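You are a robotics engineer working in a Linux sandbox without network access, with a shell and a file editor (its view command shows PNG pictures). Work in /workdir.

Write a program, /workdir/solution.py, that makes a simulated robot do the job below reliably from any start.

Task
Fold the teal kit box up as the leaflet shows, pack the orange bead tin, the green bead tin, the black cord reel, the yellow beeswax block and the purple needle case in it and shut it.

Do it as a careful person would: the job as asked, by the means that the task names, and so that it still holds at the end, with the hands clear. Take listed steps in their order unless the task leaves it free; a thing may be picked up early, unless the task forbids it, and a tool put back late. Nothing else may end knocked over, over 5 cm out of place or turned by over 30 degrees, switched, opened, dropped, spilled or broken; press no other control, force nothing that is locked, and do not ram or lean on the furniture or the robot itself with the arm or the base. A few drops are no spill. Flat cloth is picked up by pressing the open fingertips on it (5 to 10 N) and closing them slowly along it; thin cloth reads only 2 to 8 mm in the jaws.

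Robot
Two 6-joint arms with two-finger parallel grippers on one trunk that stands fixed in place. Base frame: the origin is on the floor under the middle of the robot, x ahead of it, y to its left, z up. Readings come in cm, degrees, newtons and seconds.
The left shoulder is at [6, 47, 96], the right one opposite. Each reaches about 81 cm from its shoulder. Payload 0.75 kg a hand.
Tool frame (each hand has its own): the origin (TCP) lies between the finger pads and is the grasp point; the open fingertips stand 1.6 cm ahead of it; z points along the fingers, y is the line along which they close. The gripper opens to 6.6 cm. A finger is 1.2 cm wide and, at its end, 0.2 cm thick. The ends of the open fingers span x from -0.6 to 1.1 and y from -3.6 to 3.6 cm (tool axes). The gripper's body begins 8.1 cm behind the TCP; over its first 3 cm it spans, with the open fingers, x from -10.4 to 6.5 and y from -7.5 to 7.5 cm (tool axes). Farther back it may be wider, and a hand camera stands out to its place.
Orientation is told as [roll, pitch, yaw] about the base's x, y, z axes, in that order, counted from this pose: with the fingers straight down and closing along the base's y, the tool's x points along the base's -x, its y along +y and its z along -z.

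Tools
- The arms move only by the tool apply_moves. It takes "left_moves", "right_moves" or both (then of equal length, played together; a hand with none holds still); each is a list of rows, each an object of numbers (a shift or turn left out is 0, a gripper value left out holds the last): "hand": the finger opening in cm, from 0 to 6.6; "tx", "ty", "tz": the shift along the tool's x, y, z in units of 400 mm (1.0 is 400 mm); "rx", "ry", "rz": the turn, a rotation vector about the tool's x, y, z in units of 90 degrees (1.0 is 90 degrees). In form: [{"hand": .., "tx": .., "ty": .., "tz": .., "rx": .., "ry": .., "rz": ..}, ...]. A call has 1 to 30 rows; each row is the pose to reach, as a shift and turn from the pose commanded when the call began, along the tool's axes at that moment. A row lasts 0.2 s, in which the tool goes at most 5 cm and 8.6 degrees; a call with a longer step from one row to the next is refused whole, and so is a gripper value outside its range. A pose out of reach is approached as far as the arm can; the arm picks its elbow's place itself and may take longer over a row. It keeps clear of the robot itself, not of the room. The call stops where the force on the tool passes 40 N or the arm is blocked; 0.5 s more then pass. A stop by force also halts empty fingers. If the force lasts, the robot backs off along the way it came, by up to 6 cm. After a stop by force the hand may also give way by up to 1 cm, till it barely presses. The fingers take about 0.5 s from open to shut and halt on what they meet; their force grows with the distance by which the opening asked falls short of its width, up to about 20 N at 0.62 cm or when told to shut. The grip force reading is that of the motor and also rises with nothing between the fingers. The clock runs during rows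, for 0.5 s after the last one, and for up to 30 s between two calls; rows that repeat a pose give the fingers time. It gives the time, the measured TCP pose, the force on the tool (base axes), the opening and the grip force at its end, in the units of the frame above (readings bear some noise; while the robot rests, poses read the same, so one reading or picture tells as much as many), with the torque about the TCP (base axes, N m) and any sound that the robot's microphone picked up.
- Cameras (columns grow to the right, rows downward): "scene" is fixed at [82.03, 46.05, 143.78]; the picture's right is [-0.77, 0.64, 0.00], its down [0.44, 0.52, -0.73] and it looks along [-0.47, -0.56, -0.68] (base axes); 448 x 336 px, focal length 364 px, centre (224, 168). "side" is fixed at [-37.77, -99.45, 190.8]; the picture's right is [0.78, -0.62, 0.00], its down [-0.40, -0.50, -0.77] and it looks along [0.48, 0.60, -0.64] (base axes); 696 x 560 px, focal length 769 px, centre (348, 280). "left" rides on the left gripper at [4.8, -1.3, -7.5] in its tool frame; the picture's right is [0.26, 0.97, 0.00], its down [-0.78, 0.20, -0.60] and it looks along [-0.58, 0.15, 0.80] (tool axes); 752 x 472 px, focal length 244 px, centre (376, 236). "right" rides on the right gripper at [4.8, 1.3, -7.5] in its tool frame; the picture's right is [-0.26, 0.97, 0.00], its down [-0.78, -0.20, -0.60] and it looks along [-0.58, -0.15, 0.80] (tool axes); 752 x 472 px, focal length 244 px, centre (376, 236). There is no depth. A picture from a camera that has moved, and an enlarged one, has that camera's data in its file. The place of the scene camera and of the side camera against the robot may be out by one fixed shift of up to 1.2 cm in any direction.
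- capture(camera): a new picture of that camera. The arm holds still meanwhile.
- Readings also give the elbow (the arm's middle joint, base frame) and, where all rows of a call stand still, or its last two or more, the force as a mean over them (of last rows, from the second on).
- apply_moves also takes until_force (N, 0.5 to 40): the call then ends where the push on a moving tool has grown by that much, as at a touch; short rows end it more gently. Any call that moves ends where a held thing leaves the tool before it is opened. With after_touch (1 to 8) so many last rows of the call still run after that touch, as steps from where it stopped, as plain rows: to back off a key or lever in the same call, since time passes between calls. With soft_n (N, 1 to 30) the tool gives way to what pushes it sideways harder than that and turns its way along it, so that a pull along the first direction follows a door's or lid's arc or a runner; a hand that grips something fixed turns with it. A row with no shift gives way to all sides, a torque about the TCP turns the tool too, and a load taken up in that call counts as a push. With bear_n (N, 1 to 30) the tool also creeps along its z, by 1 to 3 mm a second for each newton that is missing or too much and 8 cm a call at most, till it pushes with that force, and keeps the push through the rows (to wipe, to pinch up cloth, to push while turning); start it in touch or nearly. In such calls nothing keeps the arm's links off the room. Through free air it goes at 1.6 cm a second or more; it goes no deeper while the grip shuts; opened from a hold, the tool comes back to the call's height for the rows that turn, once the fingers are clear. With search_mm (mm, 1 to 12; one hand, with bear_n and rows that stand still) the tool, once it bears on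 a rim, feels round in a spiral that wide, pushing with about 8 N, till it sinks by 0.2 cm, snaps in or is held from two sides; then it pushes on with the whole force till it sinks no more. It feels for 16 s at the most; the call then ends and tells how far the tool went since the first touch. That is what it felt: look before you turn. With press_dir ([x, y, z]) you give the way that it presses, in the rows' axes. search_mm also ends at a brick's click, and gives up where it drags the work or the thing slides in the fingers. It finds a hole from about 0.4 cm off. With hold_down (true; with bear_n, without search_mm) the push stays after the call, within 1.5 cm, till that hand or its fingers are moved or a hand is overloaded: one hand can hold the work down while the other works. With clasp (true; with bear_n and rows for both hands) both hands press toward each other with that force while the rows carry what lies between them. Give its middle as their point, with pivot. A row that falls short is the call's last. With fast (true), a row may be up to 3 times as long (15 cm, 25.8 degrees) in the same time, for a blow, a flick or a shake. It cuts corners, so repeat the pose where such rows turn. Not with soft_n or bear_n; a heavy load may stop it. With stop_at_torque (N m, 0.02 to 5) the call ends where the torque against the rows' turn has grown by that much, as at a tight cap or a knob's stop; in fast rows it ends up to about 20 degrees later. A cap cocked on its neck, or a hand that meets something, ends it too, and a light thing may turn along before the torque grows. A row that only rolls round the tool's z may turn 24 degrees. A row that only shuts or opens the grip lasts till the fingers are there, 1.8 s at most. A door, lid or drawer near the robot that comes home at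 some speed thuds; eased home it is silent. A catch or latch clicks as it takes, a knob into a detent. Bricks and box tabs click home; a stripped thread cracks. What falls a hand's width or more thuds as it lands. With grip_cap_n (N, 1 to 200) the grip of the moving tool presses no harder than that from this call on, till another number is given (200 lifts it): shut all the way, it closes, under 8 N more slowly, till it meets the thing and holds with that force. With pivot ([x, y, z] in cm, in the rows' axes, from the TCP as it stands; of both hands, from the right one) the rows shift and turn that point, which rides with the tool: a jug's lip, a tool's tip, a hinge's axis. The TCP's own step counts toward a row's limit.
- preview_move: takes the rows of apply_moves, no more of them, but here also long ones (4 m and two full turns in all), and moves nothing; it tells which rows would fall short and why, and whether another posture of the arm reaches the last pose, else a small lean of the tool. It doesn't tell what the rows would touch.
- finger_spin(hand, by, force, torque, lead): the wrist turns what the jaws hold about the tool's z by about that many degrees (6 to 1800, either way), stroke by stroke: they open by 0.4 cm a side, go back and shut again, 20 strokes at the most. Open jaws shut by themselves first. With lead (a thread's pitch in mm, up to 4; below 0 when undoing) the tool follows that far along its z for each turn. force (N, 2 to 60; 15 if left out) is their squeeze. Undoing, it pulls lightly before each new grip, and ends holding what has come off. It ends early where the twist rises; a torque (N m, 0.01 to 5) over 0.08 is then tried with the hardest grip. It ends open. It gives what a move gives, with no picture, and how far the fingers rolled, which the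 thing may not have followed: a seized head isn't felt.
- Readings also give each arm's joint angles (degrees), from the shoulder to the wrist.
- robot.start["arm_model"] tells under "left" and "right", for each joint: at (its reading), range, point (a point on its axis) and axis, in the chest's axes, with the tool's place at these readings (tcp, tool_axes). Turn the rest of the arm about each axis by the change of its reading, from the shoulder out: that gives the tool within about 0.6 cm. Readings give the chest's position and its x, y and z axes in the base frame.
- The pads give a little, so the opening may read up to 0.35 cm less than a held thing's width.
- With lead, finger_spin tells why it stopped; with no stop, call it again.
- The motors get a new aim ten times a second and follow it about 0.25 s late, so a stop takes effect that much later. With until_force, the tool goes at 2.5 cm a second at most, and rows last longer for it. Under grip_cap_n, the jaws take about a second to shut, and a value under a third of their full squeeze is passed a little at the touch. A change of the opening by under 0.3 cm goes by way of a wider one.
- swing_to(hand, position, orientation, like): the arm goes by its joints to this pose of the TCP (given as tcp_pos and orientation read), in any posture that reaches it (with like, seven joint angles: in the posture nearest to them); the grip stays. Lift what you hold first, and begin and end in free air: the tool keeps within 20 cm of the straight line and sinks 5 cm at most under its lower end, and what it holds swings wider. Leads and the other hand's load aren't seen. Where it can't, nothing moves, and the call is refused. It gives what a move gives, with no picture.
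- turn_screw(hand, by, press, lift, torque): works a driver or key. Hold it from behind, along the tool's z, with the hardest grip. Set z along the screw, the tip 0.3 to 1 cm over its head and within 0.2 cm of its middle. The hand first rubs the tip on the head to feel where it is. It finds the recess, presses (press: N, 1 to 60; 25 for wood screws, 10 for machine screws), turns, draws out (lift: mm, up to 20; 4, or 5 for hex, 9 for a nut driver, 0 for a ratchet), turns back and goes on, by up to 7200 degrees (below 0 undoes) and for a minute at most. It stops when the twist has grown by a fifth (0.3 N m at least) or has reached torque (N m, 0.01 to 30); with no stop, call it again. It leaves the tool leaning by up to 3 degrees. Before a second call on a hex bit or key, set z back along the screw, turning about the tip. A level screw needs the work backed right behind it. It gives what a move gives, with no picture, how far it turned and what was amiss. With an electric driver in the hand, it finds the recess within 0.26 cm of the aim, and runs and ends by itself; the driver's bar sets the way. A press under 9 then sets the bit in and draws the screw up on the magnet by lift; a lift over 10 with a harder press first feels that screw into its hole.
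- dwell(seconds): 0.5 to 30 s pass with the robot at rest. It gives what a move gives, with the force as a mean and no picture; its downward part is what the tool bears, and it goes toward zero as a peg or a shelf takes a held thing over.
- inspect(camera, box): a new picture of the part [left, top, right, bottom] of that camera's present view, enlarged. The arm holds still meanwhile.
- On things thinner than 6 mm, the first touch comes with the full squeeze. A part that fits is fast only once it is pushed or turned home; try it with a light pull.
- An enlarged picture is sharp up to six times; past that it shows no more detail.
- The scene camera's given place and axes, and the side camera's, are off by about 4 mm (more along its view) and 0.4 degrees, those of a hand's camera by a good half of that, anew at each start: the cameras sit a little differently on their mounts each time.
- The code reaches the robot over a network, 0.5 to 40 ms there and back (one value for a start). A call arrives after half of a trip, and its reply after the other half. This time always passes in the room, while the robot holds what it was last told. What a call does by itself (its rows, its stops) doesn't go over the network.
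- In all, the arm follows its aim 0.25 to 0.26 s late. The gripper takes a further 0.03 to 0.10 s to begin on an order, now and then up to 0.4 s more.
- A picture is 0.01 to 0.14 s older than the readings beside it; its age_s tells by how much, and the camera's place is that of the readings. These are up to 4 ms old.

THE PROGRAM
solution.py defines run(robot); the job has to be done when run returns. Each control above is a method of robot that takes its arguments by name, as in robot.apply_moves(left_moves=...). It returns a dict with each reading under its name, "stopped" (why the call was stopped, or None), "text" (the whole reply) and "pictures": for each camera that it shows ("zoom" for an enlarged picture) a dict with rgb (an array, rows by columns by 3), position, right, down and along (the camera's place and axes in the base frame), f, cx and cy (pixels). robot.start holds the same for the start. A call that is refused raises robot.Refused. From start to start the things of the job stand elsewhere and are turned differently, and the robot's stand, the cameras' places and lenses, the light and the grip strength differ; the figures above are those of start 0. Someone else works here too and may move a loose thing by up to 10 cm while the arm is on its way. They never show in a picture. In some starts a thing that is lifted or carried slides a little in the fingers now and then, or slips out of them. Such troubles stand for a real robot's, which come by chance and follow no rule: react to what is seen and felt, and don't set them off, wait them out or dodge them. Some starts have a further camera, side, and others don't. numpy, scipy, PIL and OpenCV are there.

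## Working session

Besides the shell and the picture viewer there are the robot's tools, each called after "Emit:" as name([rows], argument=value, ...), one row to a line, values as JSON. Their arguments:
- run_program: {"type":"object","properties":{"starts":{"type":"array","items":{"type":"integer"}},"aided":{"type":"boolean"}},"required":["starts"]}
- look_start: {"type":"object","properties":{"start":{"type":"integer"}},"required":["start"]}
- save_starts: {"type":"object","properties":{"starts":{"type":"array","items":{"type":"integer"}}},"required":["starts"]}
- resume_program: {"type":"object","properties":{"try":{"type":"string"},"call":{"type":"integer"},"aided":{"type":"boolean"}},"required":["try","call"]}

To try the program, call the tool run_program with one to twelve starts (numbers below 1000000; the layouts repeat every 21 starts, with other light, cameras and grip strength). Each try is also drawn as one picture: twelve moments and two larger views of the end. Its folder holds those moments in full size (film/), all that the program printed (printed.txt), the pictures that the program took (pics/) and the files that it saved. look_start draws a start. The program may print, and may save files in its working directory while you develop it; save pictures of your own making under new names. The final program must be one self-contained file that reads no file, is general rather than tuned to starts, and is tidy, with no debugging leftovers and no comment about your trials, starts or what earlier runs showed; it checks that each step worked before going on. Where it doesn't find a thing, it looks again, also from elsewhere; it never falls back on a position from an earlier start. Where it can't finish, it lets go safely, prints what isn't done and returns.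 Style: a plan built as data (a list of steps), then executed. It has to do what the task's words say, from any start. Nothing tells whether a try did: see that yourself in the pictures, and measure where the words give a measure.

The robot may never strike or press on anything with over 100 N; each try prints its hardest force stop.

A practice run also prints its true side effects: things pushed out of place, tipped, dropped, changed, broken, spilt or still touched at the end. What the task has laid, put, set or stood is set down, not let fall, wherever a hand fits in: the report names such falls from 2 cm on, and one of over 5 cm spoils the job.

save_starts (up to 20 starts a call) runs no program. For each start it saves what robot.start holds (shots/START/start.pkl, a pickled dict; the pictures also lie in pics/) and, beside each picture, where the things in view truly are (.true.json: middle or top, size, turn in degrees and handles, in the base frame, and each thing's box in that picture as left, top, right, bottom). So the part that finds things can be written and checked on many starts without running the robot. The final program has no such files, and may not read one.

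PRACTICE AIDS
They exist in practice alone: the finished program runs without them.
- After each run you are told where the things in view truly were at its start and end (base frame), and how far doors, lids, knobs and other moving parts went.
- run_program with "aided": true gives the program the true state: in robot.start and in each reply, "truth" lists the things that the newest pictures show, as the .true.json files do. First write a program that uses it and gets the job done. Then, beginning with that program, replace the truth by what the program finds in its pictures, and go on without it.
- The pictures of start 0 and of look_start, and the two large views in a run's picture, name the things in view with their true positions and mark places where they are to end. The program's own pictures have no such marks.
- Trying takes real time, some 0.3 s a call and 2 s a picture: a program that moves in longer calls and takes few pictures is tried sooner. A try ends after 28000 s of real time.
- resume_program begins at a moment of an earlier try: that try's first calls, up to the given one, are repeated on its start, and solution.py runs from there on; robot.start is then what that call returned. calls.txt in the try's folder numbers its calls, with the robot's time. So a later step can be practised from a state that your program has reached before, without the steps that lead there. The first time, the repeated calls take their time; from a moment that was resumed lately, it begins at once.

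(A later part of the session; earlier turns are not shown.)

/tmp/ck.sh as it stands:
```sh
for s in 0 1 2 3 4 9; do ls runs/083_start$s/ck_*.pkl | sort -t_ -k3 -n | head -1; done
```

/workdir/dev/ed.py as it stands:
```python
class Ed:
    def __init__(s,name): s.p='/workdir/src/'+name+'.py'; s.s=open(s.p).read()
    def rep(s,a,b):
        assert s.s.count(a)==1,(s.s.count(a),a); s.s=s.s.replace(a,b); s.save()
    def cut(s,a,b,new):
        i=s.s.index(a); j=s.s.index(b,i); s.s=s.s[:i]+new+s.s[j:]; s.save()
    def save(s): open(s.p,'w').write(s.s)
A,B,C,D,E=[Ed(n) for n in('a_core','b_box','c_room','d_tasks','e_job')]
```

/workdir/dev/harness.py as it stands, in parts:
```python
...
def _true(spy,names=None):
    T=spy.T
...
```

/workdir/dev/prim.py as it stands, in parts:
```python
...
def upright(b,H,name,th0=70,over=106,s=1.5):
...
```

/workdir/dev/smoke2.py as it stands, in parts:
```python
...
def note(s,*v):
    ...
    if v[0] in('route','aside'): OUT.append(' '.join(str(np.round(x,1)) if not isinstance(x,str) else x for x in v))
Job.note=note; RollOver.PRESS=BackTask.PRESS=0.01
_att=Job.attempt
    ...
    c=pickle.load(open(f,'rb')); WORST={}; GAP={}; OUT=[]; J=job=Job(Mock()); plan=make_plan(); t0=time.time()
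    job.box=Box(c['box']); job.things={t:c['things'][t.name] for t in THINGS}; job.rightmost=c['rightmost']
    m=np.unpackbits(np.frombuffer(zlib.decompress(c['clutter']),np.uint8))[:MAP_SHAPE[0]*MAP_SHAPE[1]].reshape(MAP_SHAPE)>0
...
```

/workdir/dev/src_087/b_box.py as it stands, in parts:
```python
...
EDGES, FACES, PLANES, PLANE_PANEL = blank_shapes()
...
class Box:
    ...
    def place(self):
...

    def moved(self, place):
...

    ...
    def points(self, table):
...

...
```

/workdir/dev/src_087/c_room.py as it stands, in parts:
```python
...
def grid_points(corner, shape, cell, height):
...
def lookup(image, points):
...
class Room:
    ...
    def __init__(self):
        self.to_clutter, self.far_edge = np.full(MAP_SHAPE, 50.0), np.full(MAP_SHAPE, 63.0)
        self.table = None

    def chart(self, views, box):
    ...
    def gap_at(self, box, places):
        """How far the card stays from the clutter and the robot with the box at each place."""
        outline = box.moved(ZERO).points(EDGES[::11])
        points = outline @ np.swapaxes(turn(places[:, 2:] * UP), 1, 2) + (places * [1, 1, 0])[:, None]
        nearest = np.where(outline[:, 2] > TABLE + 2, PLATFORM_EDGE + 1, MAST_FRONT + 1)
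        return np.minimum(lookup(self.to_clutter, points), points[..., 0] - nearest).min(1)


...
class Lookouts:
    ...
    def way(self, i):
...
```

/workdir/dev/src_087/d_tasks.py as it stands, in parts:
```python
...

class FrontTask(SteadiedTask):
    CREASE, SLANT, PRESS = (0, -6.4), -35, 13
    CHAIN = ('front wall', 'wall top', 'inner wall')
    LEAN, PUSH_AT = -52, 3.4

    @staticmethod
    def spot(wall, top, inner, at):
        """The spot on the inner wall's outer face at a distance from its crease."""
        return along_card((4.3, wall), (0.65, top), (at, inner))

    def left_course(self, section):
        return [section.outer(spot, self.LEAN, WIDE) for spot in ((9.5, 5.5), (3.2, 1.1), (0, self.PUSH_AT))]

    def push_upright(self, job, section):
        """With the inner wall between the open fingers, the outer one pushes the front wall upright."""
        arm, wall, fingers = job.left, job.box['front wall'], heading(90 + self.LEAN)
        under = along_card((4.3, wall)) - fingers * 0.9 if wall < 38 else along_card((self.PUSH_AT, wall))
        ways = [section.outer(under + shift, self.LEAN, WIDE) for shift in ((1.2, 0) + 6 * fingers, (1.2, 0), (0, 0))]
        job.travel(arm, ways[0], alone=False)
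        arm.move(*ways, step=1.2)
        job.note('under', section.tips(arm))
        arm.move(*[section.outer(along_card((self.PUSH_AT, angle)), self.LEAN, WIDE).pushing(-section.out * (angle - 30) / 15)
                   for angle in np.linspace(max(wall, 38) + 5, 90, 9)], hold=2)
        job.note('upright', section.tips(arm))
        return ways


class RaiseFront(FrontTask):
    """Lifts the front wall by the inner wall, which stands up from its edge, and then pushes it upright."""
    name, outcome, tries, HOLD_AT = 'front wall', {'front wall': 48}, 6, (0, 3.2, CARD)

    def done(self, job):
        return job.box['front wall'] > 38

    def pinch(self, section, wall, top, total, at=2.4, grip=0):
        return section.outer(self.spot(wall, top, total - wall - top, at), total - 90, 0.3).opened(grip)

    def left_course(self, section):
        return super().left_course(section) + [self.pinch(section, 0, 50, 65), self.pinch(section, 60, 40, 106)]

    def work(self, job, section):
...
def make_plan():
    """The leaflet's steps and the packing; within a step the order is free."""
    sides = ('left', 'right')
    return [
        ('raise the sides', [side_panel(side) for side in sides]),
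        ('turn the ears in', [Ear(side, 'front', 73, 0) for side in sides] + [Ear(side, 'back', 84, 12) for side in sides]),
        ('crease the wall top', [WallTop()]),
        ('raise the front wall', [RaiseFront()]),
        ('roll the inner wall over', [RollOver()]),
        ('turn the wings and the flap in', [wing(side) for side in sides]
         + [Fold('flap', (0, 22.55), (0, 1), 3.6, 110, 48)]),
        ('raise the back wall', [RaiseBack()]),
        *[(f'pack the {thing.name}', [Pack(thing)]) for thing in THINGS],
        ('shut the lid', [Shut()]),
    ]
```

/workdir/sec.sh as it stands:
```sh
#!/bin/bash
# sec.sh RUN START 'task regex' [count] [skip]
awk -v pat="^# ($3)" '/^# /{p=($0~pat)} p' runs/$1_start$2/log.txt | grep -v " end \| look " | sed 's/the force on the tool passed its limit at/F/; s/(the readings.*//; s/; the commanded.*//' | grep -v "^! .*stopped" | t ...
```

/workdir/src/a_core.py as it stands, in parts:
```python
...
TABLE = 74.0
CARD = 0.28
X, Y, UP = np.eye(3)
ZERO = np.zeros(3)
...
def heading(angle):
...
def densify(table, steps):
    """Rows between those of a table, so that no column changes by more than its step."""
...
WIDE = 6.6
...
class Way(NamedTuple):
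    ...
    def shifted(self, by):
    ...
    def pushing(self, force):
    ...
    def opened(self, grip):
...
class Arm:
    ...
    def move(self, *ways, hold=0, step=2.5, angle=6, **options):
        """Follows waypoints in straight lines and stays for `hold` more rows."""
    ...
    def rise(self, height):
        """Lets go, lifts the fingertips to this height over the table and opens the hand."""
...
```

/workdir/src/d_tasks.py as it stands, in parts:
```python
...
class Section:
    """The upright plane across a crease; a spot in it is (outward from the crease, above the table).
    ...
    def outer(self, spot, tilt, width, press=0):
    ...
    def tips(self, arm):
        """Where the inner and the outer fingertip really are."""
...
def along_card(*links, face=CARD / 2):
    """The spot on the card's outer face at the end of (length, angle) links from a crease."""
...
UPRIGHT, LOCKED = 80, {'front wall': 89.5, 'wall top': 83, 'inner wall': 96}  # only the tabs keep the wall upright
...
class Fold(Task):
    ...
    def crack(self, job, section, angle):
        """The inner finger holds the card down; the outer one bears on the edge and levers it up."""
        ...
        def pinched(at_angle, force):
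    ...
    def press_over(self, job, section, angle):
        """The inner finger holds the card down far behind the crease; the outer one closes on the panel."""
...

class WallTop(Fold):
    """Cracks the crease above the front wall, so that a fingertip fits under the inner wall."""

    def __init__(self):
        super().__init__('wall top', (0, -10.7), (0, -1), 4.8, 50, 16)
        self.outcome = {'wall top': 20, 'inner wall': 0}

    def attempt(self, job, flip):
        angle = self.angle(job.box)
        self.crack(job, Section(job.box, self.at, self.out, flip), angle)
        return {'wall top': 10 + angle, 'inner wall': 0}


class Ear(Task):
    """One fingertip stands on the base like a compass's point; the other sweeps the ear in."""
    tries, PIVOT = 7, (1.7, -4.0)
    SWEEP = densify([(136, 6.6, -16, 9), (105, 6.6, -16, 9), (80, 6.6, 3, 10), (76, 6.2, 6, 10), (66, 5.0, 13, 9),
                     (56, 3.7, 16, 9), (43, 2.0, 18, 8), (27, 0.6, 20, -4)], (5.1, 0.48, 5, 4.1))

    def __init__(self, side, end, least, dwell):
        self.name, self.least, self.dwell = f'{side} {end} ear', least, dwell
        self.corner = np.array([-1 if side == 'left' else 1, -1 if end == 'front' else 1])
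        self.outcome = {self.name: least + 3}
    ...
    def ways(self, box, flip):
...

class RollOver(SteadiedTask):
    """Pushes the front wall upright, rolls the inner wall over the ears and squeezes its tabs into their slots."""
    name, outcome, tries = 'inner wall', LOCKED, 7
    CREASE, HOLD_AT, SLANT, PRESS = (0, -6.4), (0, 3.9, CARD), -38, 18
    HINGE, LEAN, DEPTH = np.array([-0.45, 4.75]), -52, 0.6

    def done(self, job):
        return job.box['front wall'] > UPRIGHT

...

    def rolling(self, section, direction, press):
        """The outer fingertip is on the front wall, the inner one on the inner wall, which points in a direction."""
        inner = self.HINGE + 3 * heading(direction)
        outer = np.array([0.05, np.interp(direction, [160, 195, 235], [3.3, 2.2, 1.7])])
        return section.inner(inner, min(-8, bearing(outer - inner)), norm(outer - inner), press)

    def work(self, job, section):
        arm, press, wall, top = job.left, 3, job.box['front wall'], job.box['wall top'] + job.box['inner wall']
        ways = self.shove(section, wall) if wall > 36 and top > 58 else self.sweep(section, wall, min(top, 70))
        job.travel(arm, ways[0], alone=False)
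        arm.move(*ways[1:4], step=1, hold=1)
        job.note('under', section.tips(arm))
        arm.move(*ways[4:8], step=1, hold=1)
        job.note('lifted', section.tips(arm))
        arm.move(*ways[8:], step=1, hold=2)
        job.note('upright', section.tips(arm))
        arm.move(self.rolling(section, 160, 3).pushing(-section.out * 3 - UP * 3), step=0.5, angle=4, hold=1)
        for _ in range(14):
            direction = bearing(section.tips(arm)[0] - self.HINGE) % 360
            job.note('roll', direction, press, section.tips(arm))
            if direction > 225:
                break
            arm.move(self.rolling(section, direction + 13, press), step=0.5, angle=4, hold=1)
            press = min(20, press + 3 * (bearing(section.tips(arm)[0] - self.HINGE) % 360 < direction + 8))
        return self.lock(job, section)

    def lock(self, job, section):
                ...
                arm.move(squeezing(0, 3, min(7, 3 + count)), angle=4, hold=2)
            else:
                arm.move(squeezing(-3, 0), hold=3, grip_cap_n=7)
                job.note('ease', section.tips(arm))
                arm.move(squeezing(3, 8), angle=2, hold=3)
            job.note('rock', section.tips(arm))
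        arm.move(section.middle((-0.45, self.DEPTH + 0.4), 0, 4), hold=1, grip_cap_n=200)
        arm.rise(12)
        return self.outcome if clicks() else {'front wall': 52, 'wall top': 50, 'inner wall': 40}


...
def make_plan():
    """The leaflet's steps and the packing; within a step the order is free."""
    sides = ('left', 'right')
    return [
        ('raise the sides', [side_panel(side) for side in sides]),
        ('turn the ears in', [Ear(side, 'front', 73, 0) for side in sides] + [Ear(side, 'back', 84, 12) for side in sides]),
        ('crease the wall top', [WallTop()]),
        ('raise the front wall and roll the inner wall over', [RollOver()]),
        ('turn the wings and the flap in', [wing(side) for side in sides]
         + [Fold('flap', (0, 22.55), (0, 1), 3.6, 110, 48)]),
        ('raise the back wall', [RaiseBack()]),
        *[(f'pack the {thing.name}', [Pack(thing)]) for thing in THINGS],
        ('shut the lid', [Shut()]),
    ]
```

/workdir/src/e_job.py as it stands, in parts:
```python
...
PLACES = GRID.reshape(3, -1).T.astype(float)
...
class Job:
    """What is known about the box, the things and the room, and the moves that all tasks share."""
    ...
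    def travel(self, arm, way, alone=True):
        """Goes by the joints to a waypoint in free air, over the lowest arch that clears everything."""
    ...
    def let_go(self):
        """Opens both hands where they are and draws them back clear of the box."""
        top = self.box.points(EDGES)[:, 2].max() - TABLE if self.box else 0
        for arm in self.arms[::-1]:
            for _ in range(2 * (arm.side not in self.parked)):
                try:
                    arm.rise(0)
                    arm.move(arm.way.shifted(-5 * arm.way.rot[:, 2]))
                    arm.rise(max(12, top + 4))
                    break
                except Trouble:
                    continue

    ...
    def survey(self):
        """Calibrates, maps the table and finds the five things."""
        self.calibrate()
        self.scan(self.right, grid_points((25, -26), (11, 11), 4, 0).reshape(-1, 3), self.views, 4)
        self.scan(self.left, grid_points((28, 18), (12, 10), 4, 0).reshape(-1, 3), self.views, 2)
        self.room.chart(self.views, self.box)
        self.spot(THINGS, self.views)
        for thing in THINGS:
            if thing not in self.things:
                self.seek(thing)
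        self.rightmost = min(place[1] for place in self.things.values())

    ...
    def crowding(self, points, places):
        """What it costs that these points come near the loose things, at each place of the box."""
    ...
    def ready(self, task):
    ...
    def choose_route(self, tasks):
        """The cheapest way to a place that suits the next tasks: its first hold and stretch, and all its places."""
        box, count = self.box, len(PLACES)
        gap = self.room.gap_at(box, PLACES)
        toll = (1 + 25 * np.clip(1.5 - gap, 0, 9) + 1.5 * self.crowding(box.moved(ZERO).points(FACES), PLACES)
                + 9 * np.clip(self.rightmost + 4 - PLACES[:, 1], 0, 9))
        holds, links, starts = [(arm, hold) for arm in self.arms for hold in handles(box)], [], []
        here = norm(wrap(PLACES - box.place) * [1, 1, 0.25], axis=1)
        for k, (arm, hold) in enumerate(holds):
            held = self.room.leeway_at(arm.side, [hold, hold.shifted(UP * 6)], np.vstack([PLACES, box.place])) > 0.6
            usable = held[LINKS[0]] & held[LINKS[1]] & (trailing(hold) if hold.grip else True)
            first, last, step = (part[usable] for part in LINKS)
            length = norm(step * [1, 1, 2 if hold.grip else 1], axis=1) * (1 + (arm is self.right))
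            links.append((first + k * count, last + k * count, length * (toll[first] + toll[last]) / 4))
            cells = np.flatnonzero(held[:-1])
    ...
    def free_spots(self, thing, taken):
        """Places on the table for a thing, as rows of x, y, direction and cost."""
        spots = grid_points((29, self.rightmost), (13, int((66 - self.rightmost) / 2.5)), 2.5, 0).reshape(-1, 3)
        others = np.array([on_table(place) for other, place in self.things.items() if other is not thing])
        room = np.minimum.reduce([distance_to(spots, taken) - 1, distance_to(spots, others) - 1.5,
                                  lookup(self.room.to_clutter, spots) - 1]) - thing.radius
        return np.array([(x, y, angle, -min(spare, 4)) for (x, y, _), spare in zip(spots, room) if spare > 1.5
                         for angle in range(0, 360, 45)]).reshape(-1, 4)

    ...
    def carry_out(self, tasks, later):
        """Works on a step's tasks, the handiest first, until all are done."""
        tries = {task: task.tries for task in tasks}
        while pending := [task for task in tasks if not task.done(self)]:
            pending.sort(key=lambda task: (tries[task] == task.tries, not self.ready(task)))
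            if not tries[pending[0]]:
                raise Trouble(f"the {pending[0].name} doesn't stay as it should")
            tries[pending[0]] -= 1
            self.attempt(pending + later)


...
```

```bash
cd /workdir; for s in 0 2 3 1; do echo "== $s"; ./sec.sh 088 $s 'inner wall' 600 | grep "^#\|upright\|squeeze\|narrow\|F [0-9]* N\|^!\|lifted\|tru" | sed 's/^ *[0-9]* \(...\).* w\([0-9]\)/\1 w\2/; s/@.*//; s/ call.*//; s/# inner wall/\n#/; s/STOP.*F/STOP/; s/ L[FB][0-9]*//g; s/ R[FB][0-9]*//g; s/ | / /' | paste -sd';' | sed 's/;;#/\n#/g' | cut -c1-260; done
```

```text
== 0
;#;lif w0.28 g0 F-5/32 FW22 WT44 IW8 ;upr w4.23 g2 F3/31 FW91 WT40 IW7 ;nar w2.42 g3 F2/31 FW89 WT51 IW106 ;squ w2.38 g20 F3/31 FW90 WT50 IW107 ;= tru FW51 WT34 IW69 LS88 RS83 
#;lif w6.61 g1 F-6/33 FW79 WT34 IW69 ;upr w6.61 g1 F-6/34 FW91 WT33 IW69 ;  STOP 49 N ;= tru FW52 WT31 IW65 LS73 RS67 
#;lif w6.61 g0 F-3/32 FW73 WT29 IW61 ;upr w6.61 g0 F-4/33 FW88 WT28 IW59 ;  STOP 48 N ;= tru FW52 WT28 IW57 LS72 RS66 
#;lif w6.61 g0 F-6/32 FW75 WT28 IW57 ;upr w6.61 g0 F-6/32 FW89 WT28 IW57 ;  STOP 48 N ;= tru FW52 WT28 IW57 LS72 RS66 
#;lif w6.61 g0 F-5/31 FW71 WT28 IW57 ;upr w6.61 g0 F-4/32 FW85 WT27 IW57 ;nar w2.59 g1 F3/29 FW88 WT49 IW106 ;squ w1.36 g20 F3/29 FW91 WT50 IW121 ;= tru FW53 WT34 IW71 LS88 RS83 
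#;lif w6.61 g0 F-5/29 FW77 WT34 IW71 ;upr w6.61 g0 F-7/30 FW91 WT34 IW71 ;  STOP 40 N ;= tru FW53 WT33 IW71 LS85 RS83 
#;lif w6.61 g0 F-7/32 FW78 WT33 IW71 ;upr w6.61 g0 F-4/31 FW91 WT33 IW71 ;  STOP 46 N ;= tru FW53 WT26 IW57 LS72 RS75 
== 2
;#;lif w0.42 g0 F-4/30 FW27 WT47 IW7 ;upr w4.26 g1 F2/31 FW91 WT44 IW6 ;  STOP 40 N ;= tru FW51 WT26 IW51 LS84 RS84 
#;lif w6.59 g0 F-6/29 FW81 WT26 IW51 ;upr w6.59 g0 F-6/30 FW91 WT26 IW51 ;nar w2.81 g4 F2/28 FW89 WT43 IW106 ;squ w0.84 g33 F0/29 FW91 WT56 IW123 ;= tru FW51 WT34 IW69 LS86 RS86 
#;lif w6.59 g0 F-5/30 FW80 WT34 IW69 ;upr w6.59 g0 F-6/32 FW91 WT34 IW69 ;  STOP 44 N ;= tru FW52 WT23 IW57 LS69 RS70 
#;lif w6.59 g0 F-5/31 FW76 WT23 IW57 ;upr w6.59 g0 F-5/31 FW90 WT22 IW57 ;  STOP 45 N ;= tru FW52 WT23 IW57 LS69 RS70 
#;lif w6.59 g0 F-6/30 FW78 WT23 IW57 ;upr w6.59 g0 F-5/31 FW90 WT22 IW57 ;  STOP 40 N ;= tru FW54 WT26 IW69 LS79 RS79 
#;lif w6.59 g2 F-4/31 FW81 WT26 IW69 ;upr w6.59 g2 F-6/30 FW91 WT26 IW69 ;  STOP 44 N ;= tru FW54 WT23 IW58 LS70 RS70 
#;lif w6.59 g0 F-5/32 FW74 WT23 IW58 ;upr w6.59 g0 F-5/32 FW88 WT22 IW58 ;  STOP 47 N ;= tru FW54 WT28 IW69 LS80 RS80 
== 3
;#;lif w0.26 g0 F-5/33 FW22 WT44 IW8 ;upr w4.29 g1 F1/33 FW89 WT42 IW8 ;  STOP 40 N ;= tru FW51 WT33 IW39 LS83 RS80 
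#;lif w6.60 g0 F-6/31 FW73 WT33 IW39 ;upr w6.60 g0 F-4/31 FW87 WT32 IW39 ;nar w2.44 g6 F12/31 FW89 WT50 IW105 ;squ w1.03 g18 F8/32 FW90 WT57 IW120 ;= tru FW52 WT33 IW70 LS83 RS80 
#;lif w6.60 g0 F-5/34 FW75 WT31 IW68 ;upr w6.60 g0 F-7/34 FW90 WT30 IW66 ;  STOP 46 N ;= tru FW52 WT27 IW58 LS66 RS64 
#;lif w6.60 g0 F-4/32 FW68 WT27 IW58 ;upr w6.60 g0 F-4/33 FW82 WT25 IW57 ;  STOP 46 N ;= tru FW55 WT25 IW70 LS73 RS73 
#;lif w6.60 g0 F-6/31 FW72 WT25 IW65 ;upr w6.60 g0 F-5/31 FW85 WT25 IW61 ;nar w2.75 g7 F11/29 FW89 WT41 IW109 ;squ w2.16 g18 F4/29 FW89 WT45 IW113 ;= tru FW54 WT33 IW71 LS83 RS79 
#;lif w6.60 g0 F-5/33 FW78 WT31 IW68 ;upr w6.60 g0 F-5/34 FW88 WT30 IW66 ;  STOP 50 N ;= tru FW55 WT25 IW57 LS75 RS73 
#;lif w6.60 g0 F-4/33 FW79 WT25 IW57 ;upr w6.60 g0 F-6/34 FW92 WT25 IW57 ;  STOP 46 N ;= tru FW55 WT26 IW57 LS66 RS64 
== 1
;#;  STOP 40 N ;= tru WT9 IW8 LS72 RS66 
#;lif w0.28 g0 F-4/31 FW19 WT29 IW23 ;upr w4.20 g1 F1/31 FW94 WT26 IW22 ;  STOP 42 N ;= tru FW54 WT19 IW32 LS76 RS76 
#;lif w1.66 g0 F11/32 FW73 WT28 IW38 ;upr w3.83 g0 F31/33 FW65 WT54 IW41 ;  STOP 42 N ;= tru FW44 WT36 IW32 LS72 RS66 
#;lif w6.60 g0 F-5/33 FW71 WT35 IW31 ;upr w6.60 g1 F-5/33 FW87 WT31 IW30 ;  STOP 41 N ;= tru FW54 WT36 IW31 LS72 RS67 
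#;lif w6.60 g0 F-4/31 FW74 WT35 IW31 ;upr w6.60 g0 F-5/30 FW83 WT32 IW30 ;  STOP 45 N ;= tru FW54 WT36 IW32 LS82 RS82 
#;  STOP 40 N ;= tru FW52 WT35 IW32 LS76 RS75 
#;  STOP 40 N ;= tru FW52 WT35 IW32 LS72 RS70 
```

```bash
cd /workdir; for r in 086 087; do for s in 0 1 2 3 4 9; do echo "== $r $s"; ./sec.sh $r $s 'wall top' 200 | grep -v "route\|aside\|carry\|measured\|dragged\|^#\|held thing" | sed 's/^ *[0-9]* \([a-z]*\) *\([0-9.]*\) .* w\([0-9]\)/\1 \2 w\3/; s/ L[SF].*//; s/@.*//; s/F[-0-9/]* | FW[-0-9]*//; s/= //; s/FW-*[0-9] //' | grep -v "^shut\|^tilt\|^grip\|^scoop" | paste -sd';' | sed 's/  */ /g' | cut -c1-420; done; done
```

```text
== 086 0
lever w4.65 g0 WT8 IW-1;est WT3;tru WT8 IW-1;lever w4.83 g4 WT49 IW13;est WT16 IW2;tru WT21;lever w4.30 g5 WT63 IW12;est WT27 IW2;tru WT30;est WT42 IW4 BW1;tru WT45 IW1;turned w0.21 g20 WT123 IW10;est WT53 IW14;tru WT63 IW1
== 086 1
lever w4.52 g0 WT13 IW-1;est WT9 IW2;tru WT13 IW-1;lever w4.03 g0 WT16 IW1;est WT14 IW2;tru WT15 IW1;lever w4.54 g5 WT52 IW12;est WT24;tru WT24;est WT26 IW1;tru WT26 IW2;lever w0.30 g10 WT121 IW8;est WT61 IW7;tru WT64 IW2
== 086 2
lever w4.94 g0 WT1 IW0;est WT-2 IW1 BW3 FL-4;tru;lever w5.08 g0 WT9 IW-1;est WT4 IW2 BW2 FL-4;tru WT9 IW-1;lever w4.87 g0 WT57 IW13;est WT23 IW2 BW2 FL-3;tru WT26;est WT36 IW-1 BW2 FL-4;tru WT35 IW1;lever w0.67 g0 WT125 IW4;est WT61 IW7 BW2 FL-3;tru WT66 IW1
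== 086 3
lever w5.26 g5 WT43 IW14;est WT13;tru WT18 IW-1;lever w4.14 g10 WT50 IW15;est WT19 IW1;tru WT22;lever w4.33 g3 WT70 IW12;est WT30 IW4;tru WT34;lever w0.26 g12 WT123 IW6;est WT59 IW8;tru WT65 IW1
== 086 4
lever w5.09 g0 WT8 IW-1;est WT2;tru WT8 IW-1;lever w5.40 g0 WT12 IW-1;est WT5 IW4;tru WT13;lever w5.00 g0 WT60 IW12;est WT20 IW8;tru WT28;lever w0.86 g2 WT126 IW6;est WT58 IW9;tru WT64 IW2
== 086 9
lever w5.28 g1 WT42 IW14;est WT16;tru WT17 IW-1;lever w4.80 g3 WT66 IW13;est WT29 IW4;tru WT32;lever w0.33 g1 WT124 IW5;est WT64 IW5;tru WT66 IW1
== 087 0
est WT4 IW5;tru WT8;est WT12 IW2;tru WT16 IW1;est WT22 IW4;tru WT25 IW4;stroke 4.06 w3.46 g0 WT89 IW14;est WT43 IW8;tru WT47 IW5;turned w0.24 g20 WT129 IW12;est WT51 IW24;tru WT67 IW6
== 087 1
est WT9 IW2;tru WT12 IW-1;est WT18 IW-2;tru WT20;est WT25 IW3;tru WT28;stroke 4.11 w3.95 g6 WT58 IW11;est WT22 IW2;tru WT25;stroke 4.01 w3.80 g0 WT30 IW0;est WT28 IW3;tru WT30;stroke 4.20 w3.64 g0 WT88 IW10;est WT41 IW5;tru WT45 IW1;turned w0.20 g30 WT121 IW17;est WT52 IW21;tru WT63 IW8
== 087 2
 STOP stopped in row 2 (left hand): F 49 N ;est WT1 LID2;tru WT1;est WT15 IW-6 LID2;tru WT15;est WT26 IW-1 LID1;tru WT28;stroke 4.04 w3.53 g0 WT84 IW9;est WT42 IW-1 LID2;tru WT43;turned w0.19 g33 WT130 IW8;est WT45 IW25;tru WT67 IW1
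== 087 3
est WT5 IW5;tru WT9 IW-1;est WT10 IW3;tru WT18;est WT22 IW4;tru WT26;stroke 4.05 w4.07 g8 WT66 IW11;est WT29 IW5;tru WT34;turned w0.29 g20 WT24 IW122;est WT35 IW43;tru WT29 IW49
== 087 4
est WT5 IW5;tru WT12;est WT19 IW8;tru WT27;stroke 4.08 w3.93 g10 WT64 IW11; STOP stopped in row 2 (left hand): F 43 N ;est WT17 IW18;tru WT33;turned w0.21 g33 WT15 IW128;est WT45 IW33;tru WT25 IW56
== 087 9
est WT7 IW4;tru WT12;est WT22 IW2;tru WT25;stroke 4.03 w3.84 g0 WT27 IW5;est WT24;tru WT22 IW5;stroke 4.02 w3.96 g10 WT49 IW20;est WT22 IW4;tru WT22 IW6;stroke 4.08 w3.60 g0 WT80 IW18;est WT42 IW6;tru WT42 IW7;turned w0.18 g33 WT35 IW103;est WT32 IW48;tru WT33 IW46
```

```bash
cd /workdir; PYTHONPATH=dev python3 - <<'E'
from ed import *
D.cut('class WallTop(Fold):','class Ear(Task):','''class WallTop(Fold):
    """Works the crease above the front wall, as only its spring drives the tabs into their slots later.

    The inner wall's own crease has to stay stiff for that, so the panel is pressed over by its edge, never pinched.
    """
    tries = 12

    def __init__(self):
        super().__init__('wall top', (0, -10.7), (0, -1), 4.8, 122, 51)
        self.outcome, self.PINCHED = {'wall top': 56, 'inner wall': 0}, 70

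    def attempt(self, job, flip):
        section, angle = Section(job.box, self.at, self.out, flip), self.angle(job.box)
        if angle < 21:
            self.crack(job, section, angle)
            return {'wall top': 10 + angle, 'inner wall': 0}
        self.press_over(job, section, angle)
        self.least -= angle > 42
        return self.outcome


''')
D.cut('class RollOver(SteadiedTask):','    def rolling(self','''class FrontTask(SteadiedTask):
    CREASE, HOLD_AT, SLANT, PRESS = (0, -6.4), (0, 3.9, CARD), -38, 18
    CHAIN = ('front wall', 'wall top', 'inner wall')


class RaiseFront(FrontTask):
    """Lifts the front wall by the inner wall, which stands up from its edge, till a fingertip fits under it."""
    name, outcome, tries = 'front wall', {'front wall': 30}, 5

    def done(self, job):
        return job.box['front wall'] > 19

    @staticmethod
    def pinch(section, wall, top, total, at=2.4, grip=0):
        return section.outer(along_card((4.3, wall), (0.65, top), (at, total - wall - top)), total - 90, 0.3).opened(grip)

    def left_course(self, section):
        return [self.pinch(section, 0, 55, 58, 8), self.pinch(section, 0, 55, 58), self.pinch(section, 62, 40, 106)]

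    def work(self, job, section):
        arm, (wall, top, inner) = job.left, (job.box[name] for name in self.CHAIN)
        total = wall + top + inner
        job.travel(arm, self.pinch(section, wall, top, total, 8).shifted(UP), alone=False)
        arm.move(*[self.pinch(section, wall, top, total, at, 3.5) for at in (6, 2.4)], hold=1)
        arm.move(self.pinch(section, wall, top, total), hold=2, grip_cap_n=200)
        job.note('grip', section.tips(arm))
        for poses in (((wall, total, 0), (25, 106, 3)), ((25, 106, 3), (62, 106, 5))):
            arm.move(*[self.pinch(section, w, top, t).pushing(-section.out * push) for w, t, push in densify(poses, (5, 6, 9))], hold=2)
            job.note('lifted', section.tips(arm))
        arm.move(*[self.pinch(section, w, top, t) for w, t in np.linspace((62, 106), (30, 30 + top + inner), 6)])
        arm.move(self.pinch(section, 30, top, 30 + top + inner, grip=4.5), hold=1)
        arm.rise(13)


class RollOver(FrontTask):
    """Pushes the front wall upright, rolls the inner wall over the ears and squeezes its tabs into their slots."""
    name, outcome, tries = 'inner wall', LOCKED, 7
    HINGE, LEAN, DEPTH = np.array([-0.45, 4.75]), -52, 0.6

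    def done(self, job):
        return job.box['front wall'] > UPRIGHT

    def left_course(self, section):
        return [*self.shove(section, 30)[::3], *[section.outer((0, height), 0, 3) for height in (self.DEPTH, 10)]]

    def shove(self, section, wall):
        """Waypoints on which the outer fingertip pushes a half-raised front wall upright."""
        fingers = heading(90 + self.LEAN)
        spot = along_card((4.3, wall)) - fingers * 0.9 if wall < 38 else along_card((3.4, wall))
        return [*[section.outer(spot + shift, self.LEAN, WIDE) for shift in ((1.2, 0) + 6 * fingers, (1.2, 0), (0, 0))],
                *[section.outer(along_card((3.4, angle)), self.LEAN, WIDE).pushing(-section.out * (angle - 30) / 15)
                  for angle in np.linspace(max(wall, 38) + 5, 86, 9)]]

''')
D.rep("outer = np.array([0.05, np.interp(direction, [160, 195, 235], [3.3, 2.2, 1.7])])","outer = np.array([np.interp(direction, [205, 235], [0.4, 0.1]), np.interp(direction, [160, 195, 235], [3.3, 2.2, 1.7])])")
D.cut("        arm, press, wall, top = job.left, 3,","        for _ in range(14):","""        arm, press, ways = job.left, 3, self.shove(section, job.box['front wall'])
        job.travel(arm, ways[0], alone=False)
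        arm.move(*ways[1:], step=1.2, hold=2)
        job.note('upright', section.tips(arm))
        arm.move(self.rolling(section, 160, 1).pushing(-section.out * 2), step=0.6, angle=4, hold=1)
""")
D.rep("{'front wall': 52, 'wall top': 50, 'inner wall': 40}","dict(zip(self.CHAIN, (52, 58, 45)))")
D.rep("[RollOver()]),","[RaiseFront(), RollOver()]),")
E.rep("""            pending.sort(key=lambda task: (tries[task] == task.tries, not self.ready(task)))
""","""            if not in_turn:
                pending.sort(key=lambda task: (tries[task] == task.tries, not self.ready(task)))
""") if 0 else None
D.rep("""        ('raise the front wall and roll the inner wall over', [RaiseFront(), RollOver()]),
""","""        ('raise the front wall', [RaiseFront()]),
        ('roll the inner wall over', [RollOver()]),
""")
E.rep("""                    arm.rise(0)
                    arm.move(arm.way.shifted(-5 * arm.way.rot[:, 2]))
""","""                    arm.rise(arm.way.point[2] - TABLE + 1.2)
                    arm.move(arm.way.shifted(-5 * arm.way.rot[:, 2]))
""")
C.rep("""        return np.minimum(lookup(self.to_clutter, points), points[..., 0] - nearest).min(1)
""","""        overhang = points[..., 1].mean(1) - self.rightmost
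        return np.minimum(np.minimum(lookup(self.to_clutter, points), points[..., 0] - nearest).min(1), overhang - 1)
""")
C.rep("""        \"\"\"How far the card stays from the clutter and the robot with the box at each place.\"\"\"""","""        \"\"\"How far the card stays from the clutter, the robot and the table's right end with the box at each place.\"\"\"""")
C.rep("        self.table = None\n","        self.table, self.rightmost = None, -24.0\n")
E.rep("self.rightmost = min(","self.room.rightmost = min(")
E.rep("""        toll = (1 + 25 * np.clip(1.5 - gap, 0, 9) + 1.5 * self.crowding(box.moved(ZERO).points(FACES), PLACES)
                + 9 * np.clip(self.rightmost + 4 - PLACES[:, 1], 0, 9))
""","""        toll = 1 + 25 * np.clip(1.5 - gap, 0, 9) + 1.5 * self.crowding(box.moved(ZERO).points(FACES), PLACES)
""")
E.rep("""        spots = grid_points((29, self.rightmost), (13, int((66 - self.rightmost) / 2.5)), 2.5, 0).reshape(-1, 3)
""","""        spots = grid_points((29, self.room.rightmost), (13, int((66 - self.room.rightmost) / 2.5)), 2.5, 0).reshape(-1, 3)
""")
E
sed -i 's/job\.rightmost/job.room.rightmost/g' dev/harness.py dev/smoke.py dev/smoke2.py; sed -i 's/RollOver.PRESS=/FrontTask.PRESS=/' dev/smoke*.py
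cat > dev/extra.py <<'E'
_mp=make_plan
def make_plan():
    p=_mp(); p[1]=(p[1][0],p[1][1][:2]); return p
_n2=Job.note
def _note2(s,*v):
    if v[0] in('roll','upright','narrow'):
        r=s.robot.capture(camera='right'); cv2.imwrite('r%d.png'%s.robot.n,r['pictures']['right']['rgb'][::,::,::-1])
        v=(*v[:2],_true(s.robot,['left side','left front ear','right side','right front ear']).split('@')[0],*v[2:])
    _n2(s,*v)
Job.note=_note2
E
for f in $(bash /tmp/ck.sh | head -6); do timeout 550 python3 dev/smoke.py $f | sed 's/.*ear|/../' | sed 's/|yellow bee.*|lid/../; s/left wing|//g;s/right wing|//g' & done; wait
```

```text
..route [ 40.  14. 140.] 3.9 19.4 1|wall top|wall top|wall top|wall top|front wall|inner wall|route [50. 20. 90.] 3.4 8.9 1|route [ 56.  22. 120.] 3.0 5.1 1|flap|flap|route [ 36.   6. -40.] 0.8 69.9 3|route [ 36.   6. -40.] 0.8 5.4 1|back wall.. {'lid': (-1.0, 'right')} {'front wall': 0.8, 'inner wall': 0.9, 'back wall': 3.2, 'lid': 0.8} calls 626 t 1278 cpu 53 

..route [ 40.  14. 140.] 3.9 12.3 1|wall top|wall top|wall top|wall top|front wall|inner wall|route [52. 16. 80.] 3.4 9.9 1|route [ 56.  22. 120.] 3.0 6.6 1|flap|flap|route [34. 20.  0.] 0.9 19.8 1|back wall.. {} {'front wall': 0.8, 'inner wall': 0.9, 'back wall': 2.8, 'lid': 0.7} calls 693 t 1368 cpu 55 

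..route [ 40.  14. 140.] 3.2 21.6 1|aside orange bead tin 424|route [ 40.  14. 140.] 3.2 14.5 1|wall top|wall top|wall top|wall top|front wall|inner wall|route [50. 20. 90.] 3.4 8.9 1|route [ 56.  22. 120.] 3.0 5.1 1|flap|flap|route [ 36.   6. -40.] 0.8 69.8 3|aside orange bead tin 328|route [ 36.   6. -40.] 0.8 69.8 3|route [ 36.   6. -40.] 0.8 5.7 1|back wall.. {'lid': (-1.0, 'right')} {'front wall': 0.8, 'inner wall': 0.9, 'back wall': 3.2, 'lid': 0.8} calls 663 t 1335 cpu 58 

..route [ 46.  28. -40.] 3.7 11.4 1|wall top|wall top|wall top|wall top|route [ 42.  14. 140.] 2.1 77.7 1|aside green bead tin 192|aside orange bead tin 128|aside yellow beeswax block 56|route [  34.    6. -180.] 2.6 33.1 1|front wall|inner wall|route [ 58.  30. 100.] 3.0 20.8 1|flap|flap|route [ 36.  14. -10.] 2.4 19.9 1|aside orange bead tin 272|aside green bead tin 224|route [ 36.  14. -10.] 2.4 20.2 1|back wall.. {} {'front wall': 2.0, 'inner wall': 0.8, 'back wall': 2.8, 'lid': 0.8} calls 673 t 1345 cpu 59 

..route [ 38.  14. 140.] 2.5 17.1 1|wall top|wall top|wall top|wall top|front wall|inner wall|route [50. 18. 90.] 2.7 10.6 1|route [ 56.  22. 120.] 3.0 5.4 1|flap|flap|route [ 38.   6. -40.] 0.9 69.5 3|aside green bead tin 384|route [ 38.   6. -40.] 0.9 69.5 3|route [ 38.   6. -40.] 0.9 9.8 1|back wall.. {'lid': (-1.0, 'right')} {'front wall': 0.8, 'inner wall': 0.8, 'back wall': 3.3, 'lid': 0.8} calls 693 t 1368 cpu 59 

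..route [ 48.  26. -40.] 3.7 13.6 1|wall top|wall top|wall top|wall top|route [ 38.  18. 140.] 1.2 58.3 1|aside orange bead tin 400|aside yellow beeswax block 224|route [ 38.  16. 140.] 1.4 29.5 1|front wall|inner wall|route [ 58.  36. 110.] 2.8 19.4 1|flap|flap|route [ 34.  14. -10.] 2.2 37.8 1|aside yellow beeswax block 144|aside orange bead tin 144|route [ 36.  14. -10.] 2.4 37.4 1|back wall.. {} {'front wall': 0.9, 'inner wall': 0.8, 'back wall': 2.8, 'lid': 0.8} calls 699 t 1394 cpu 59 
```

```bash
cd /workdir; ./mk.py 5 1000
```

```text
05:28 2139
```

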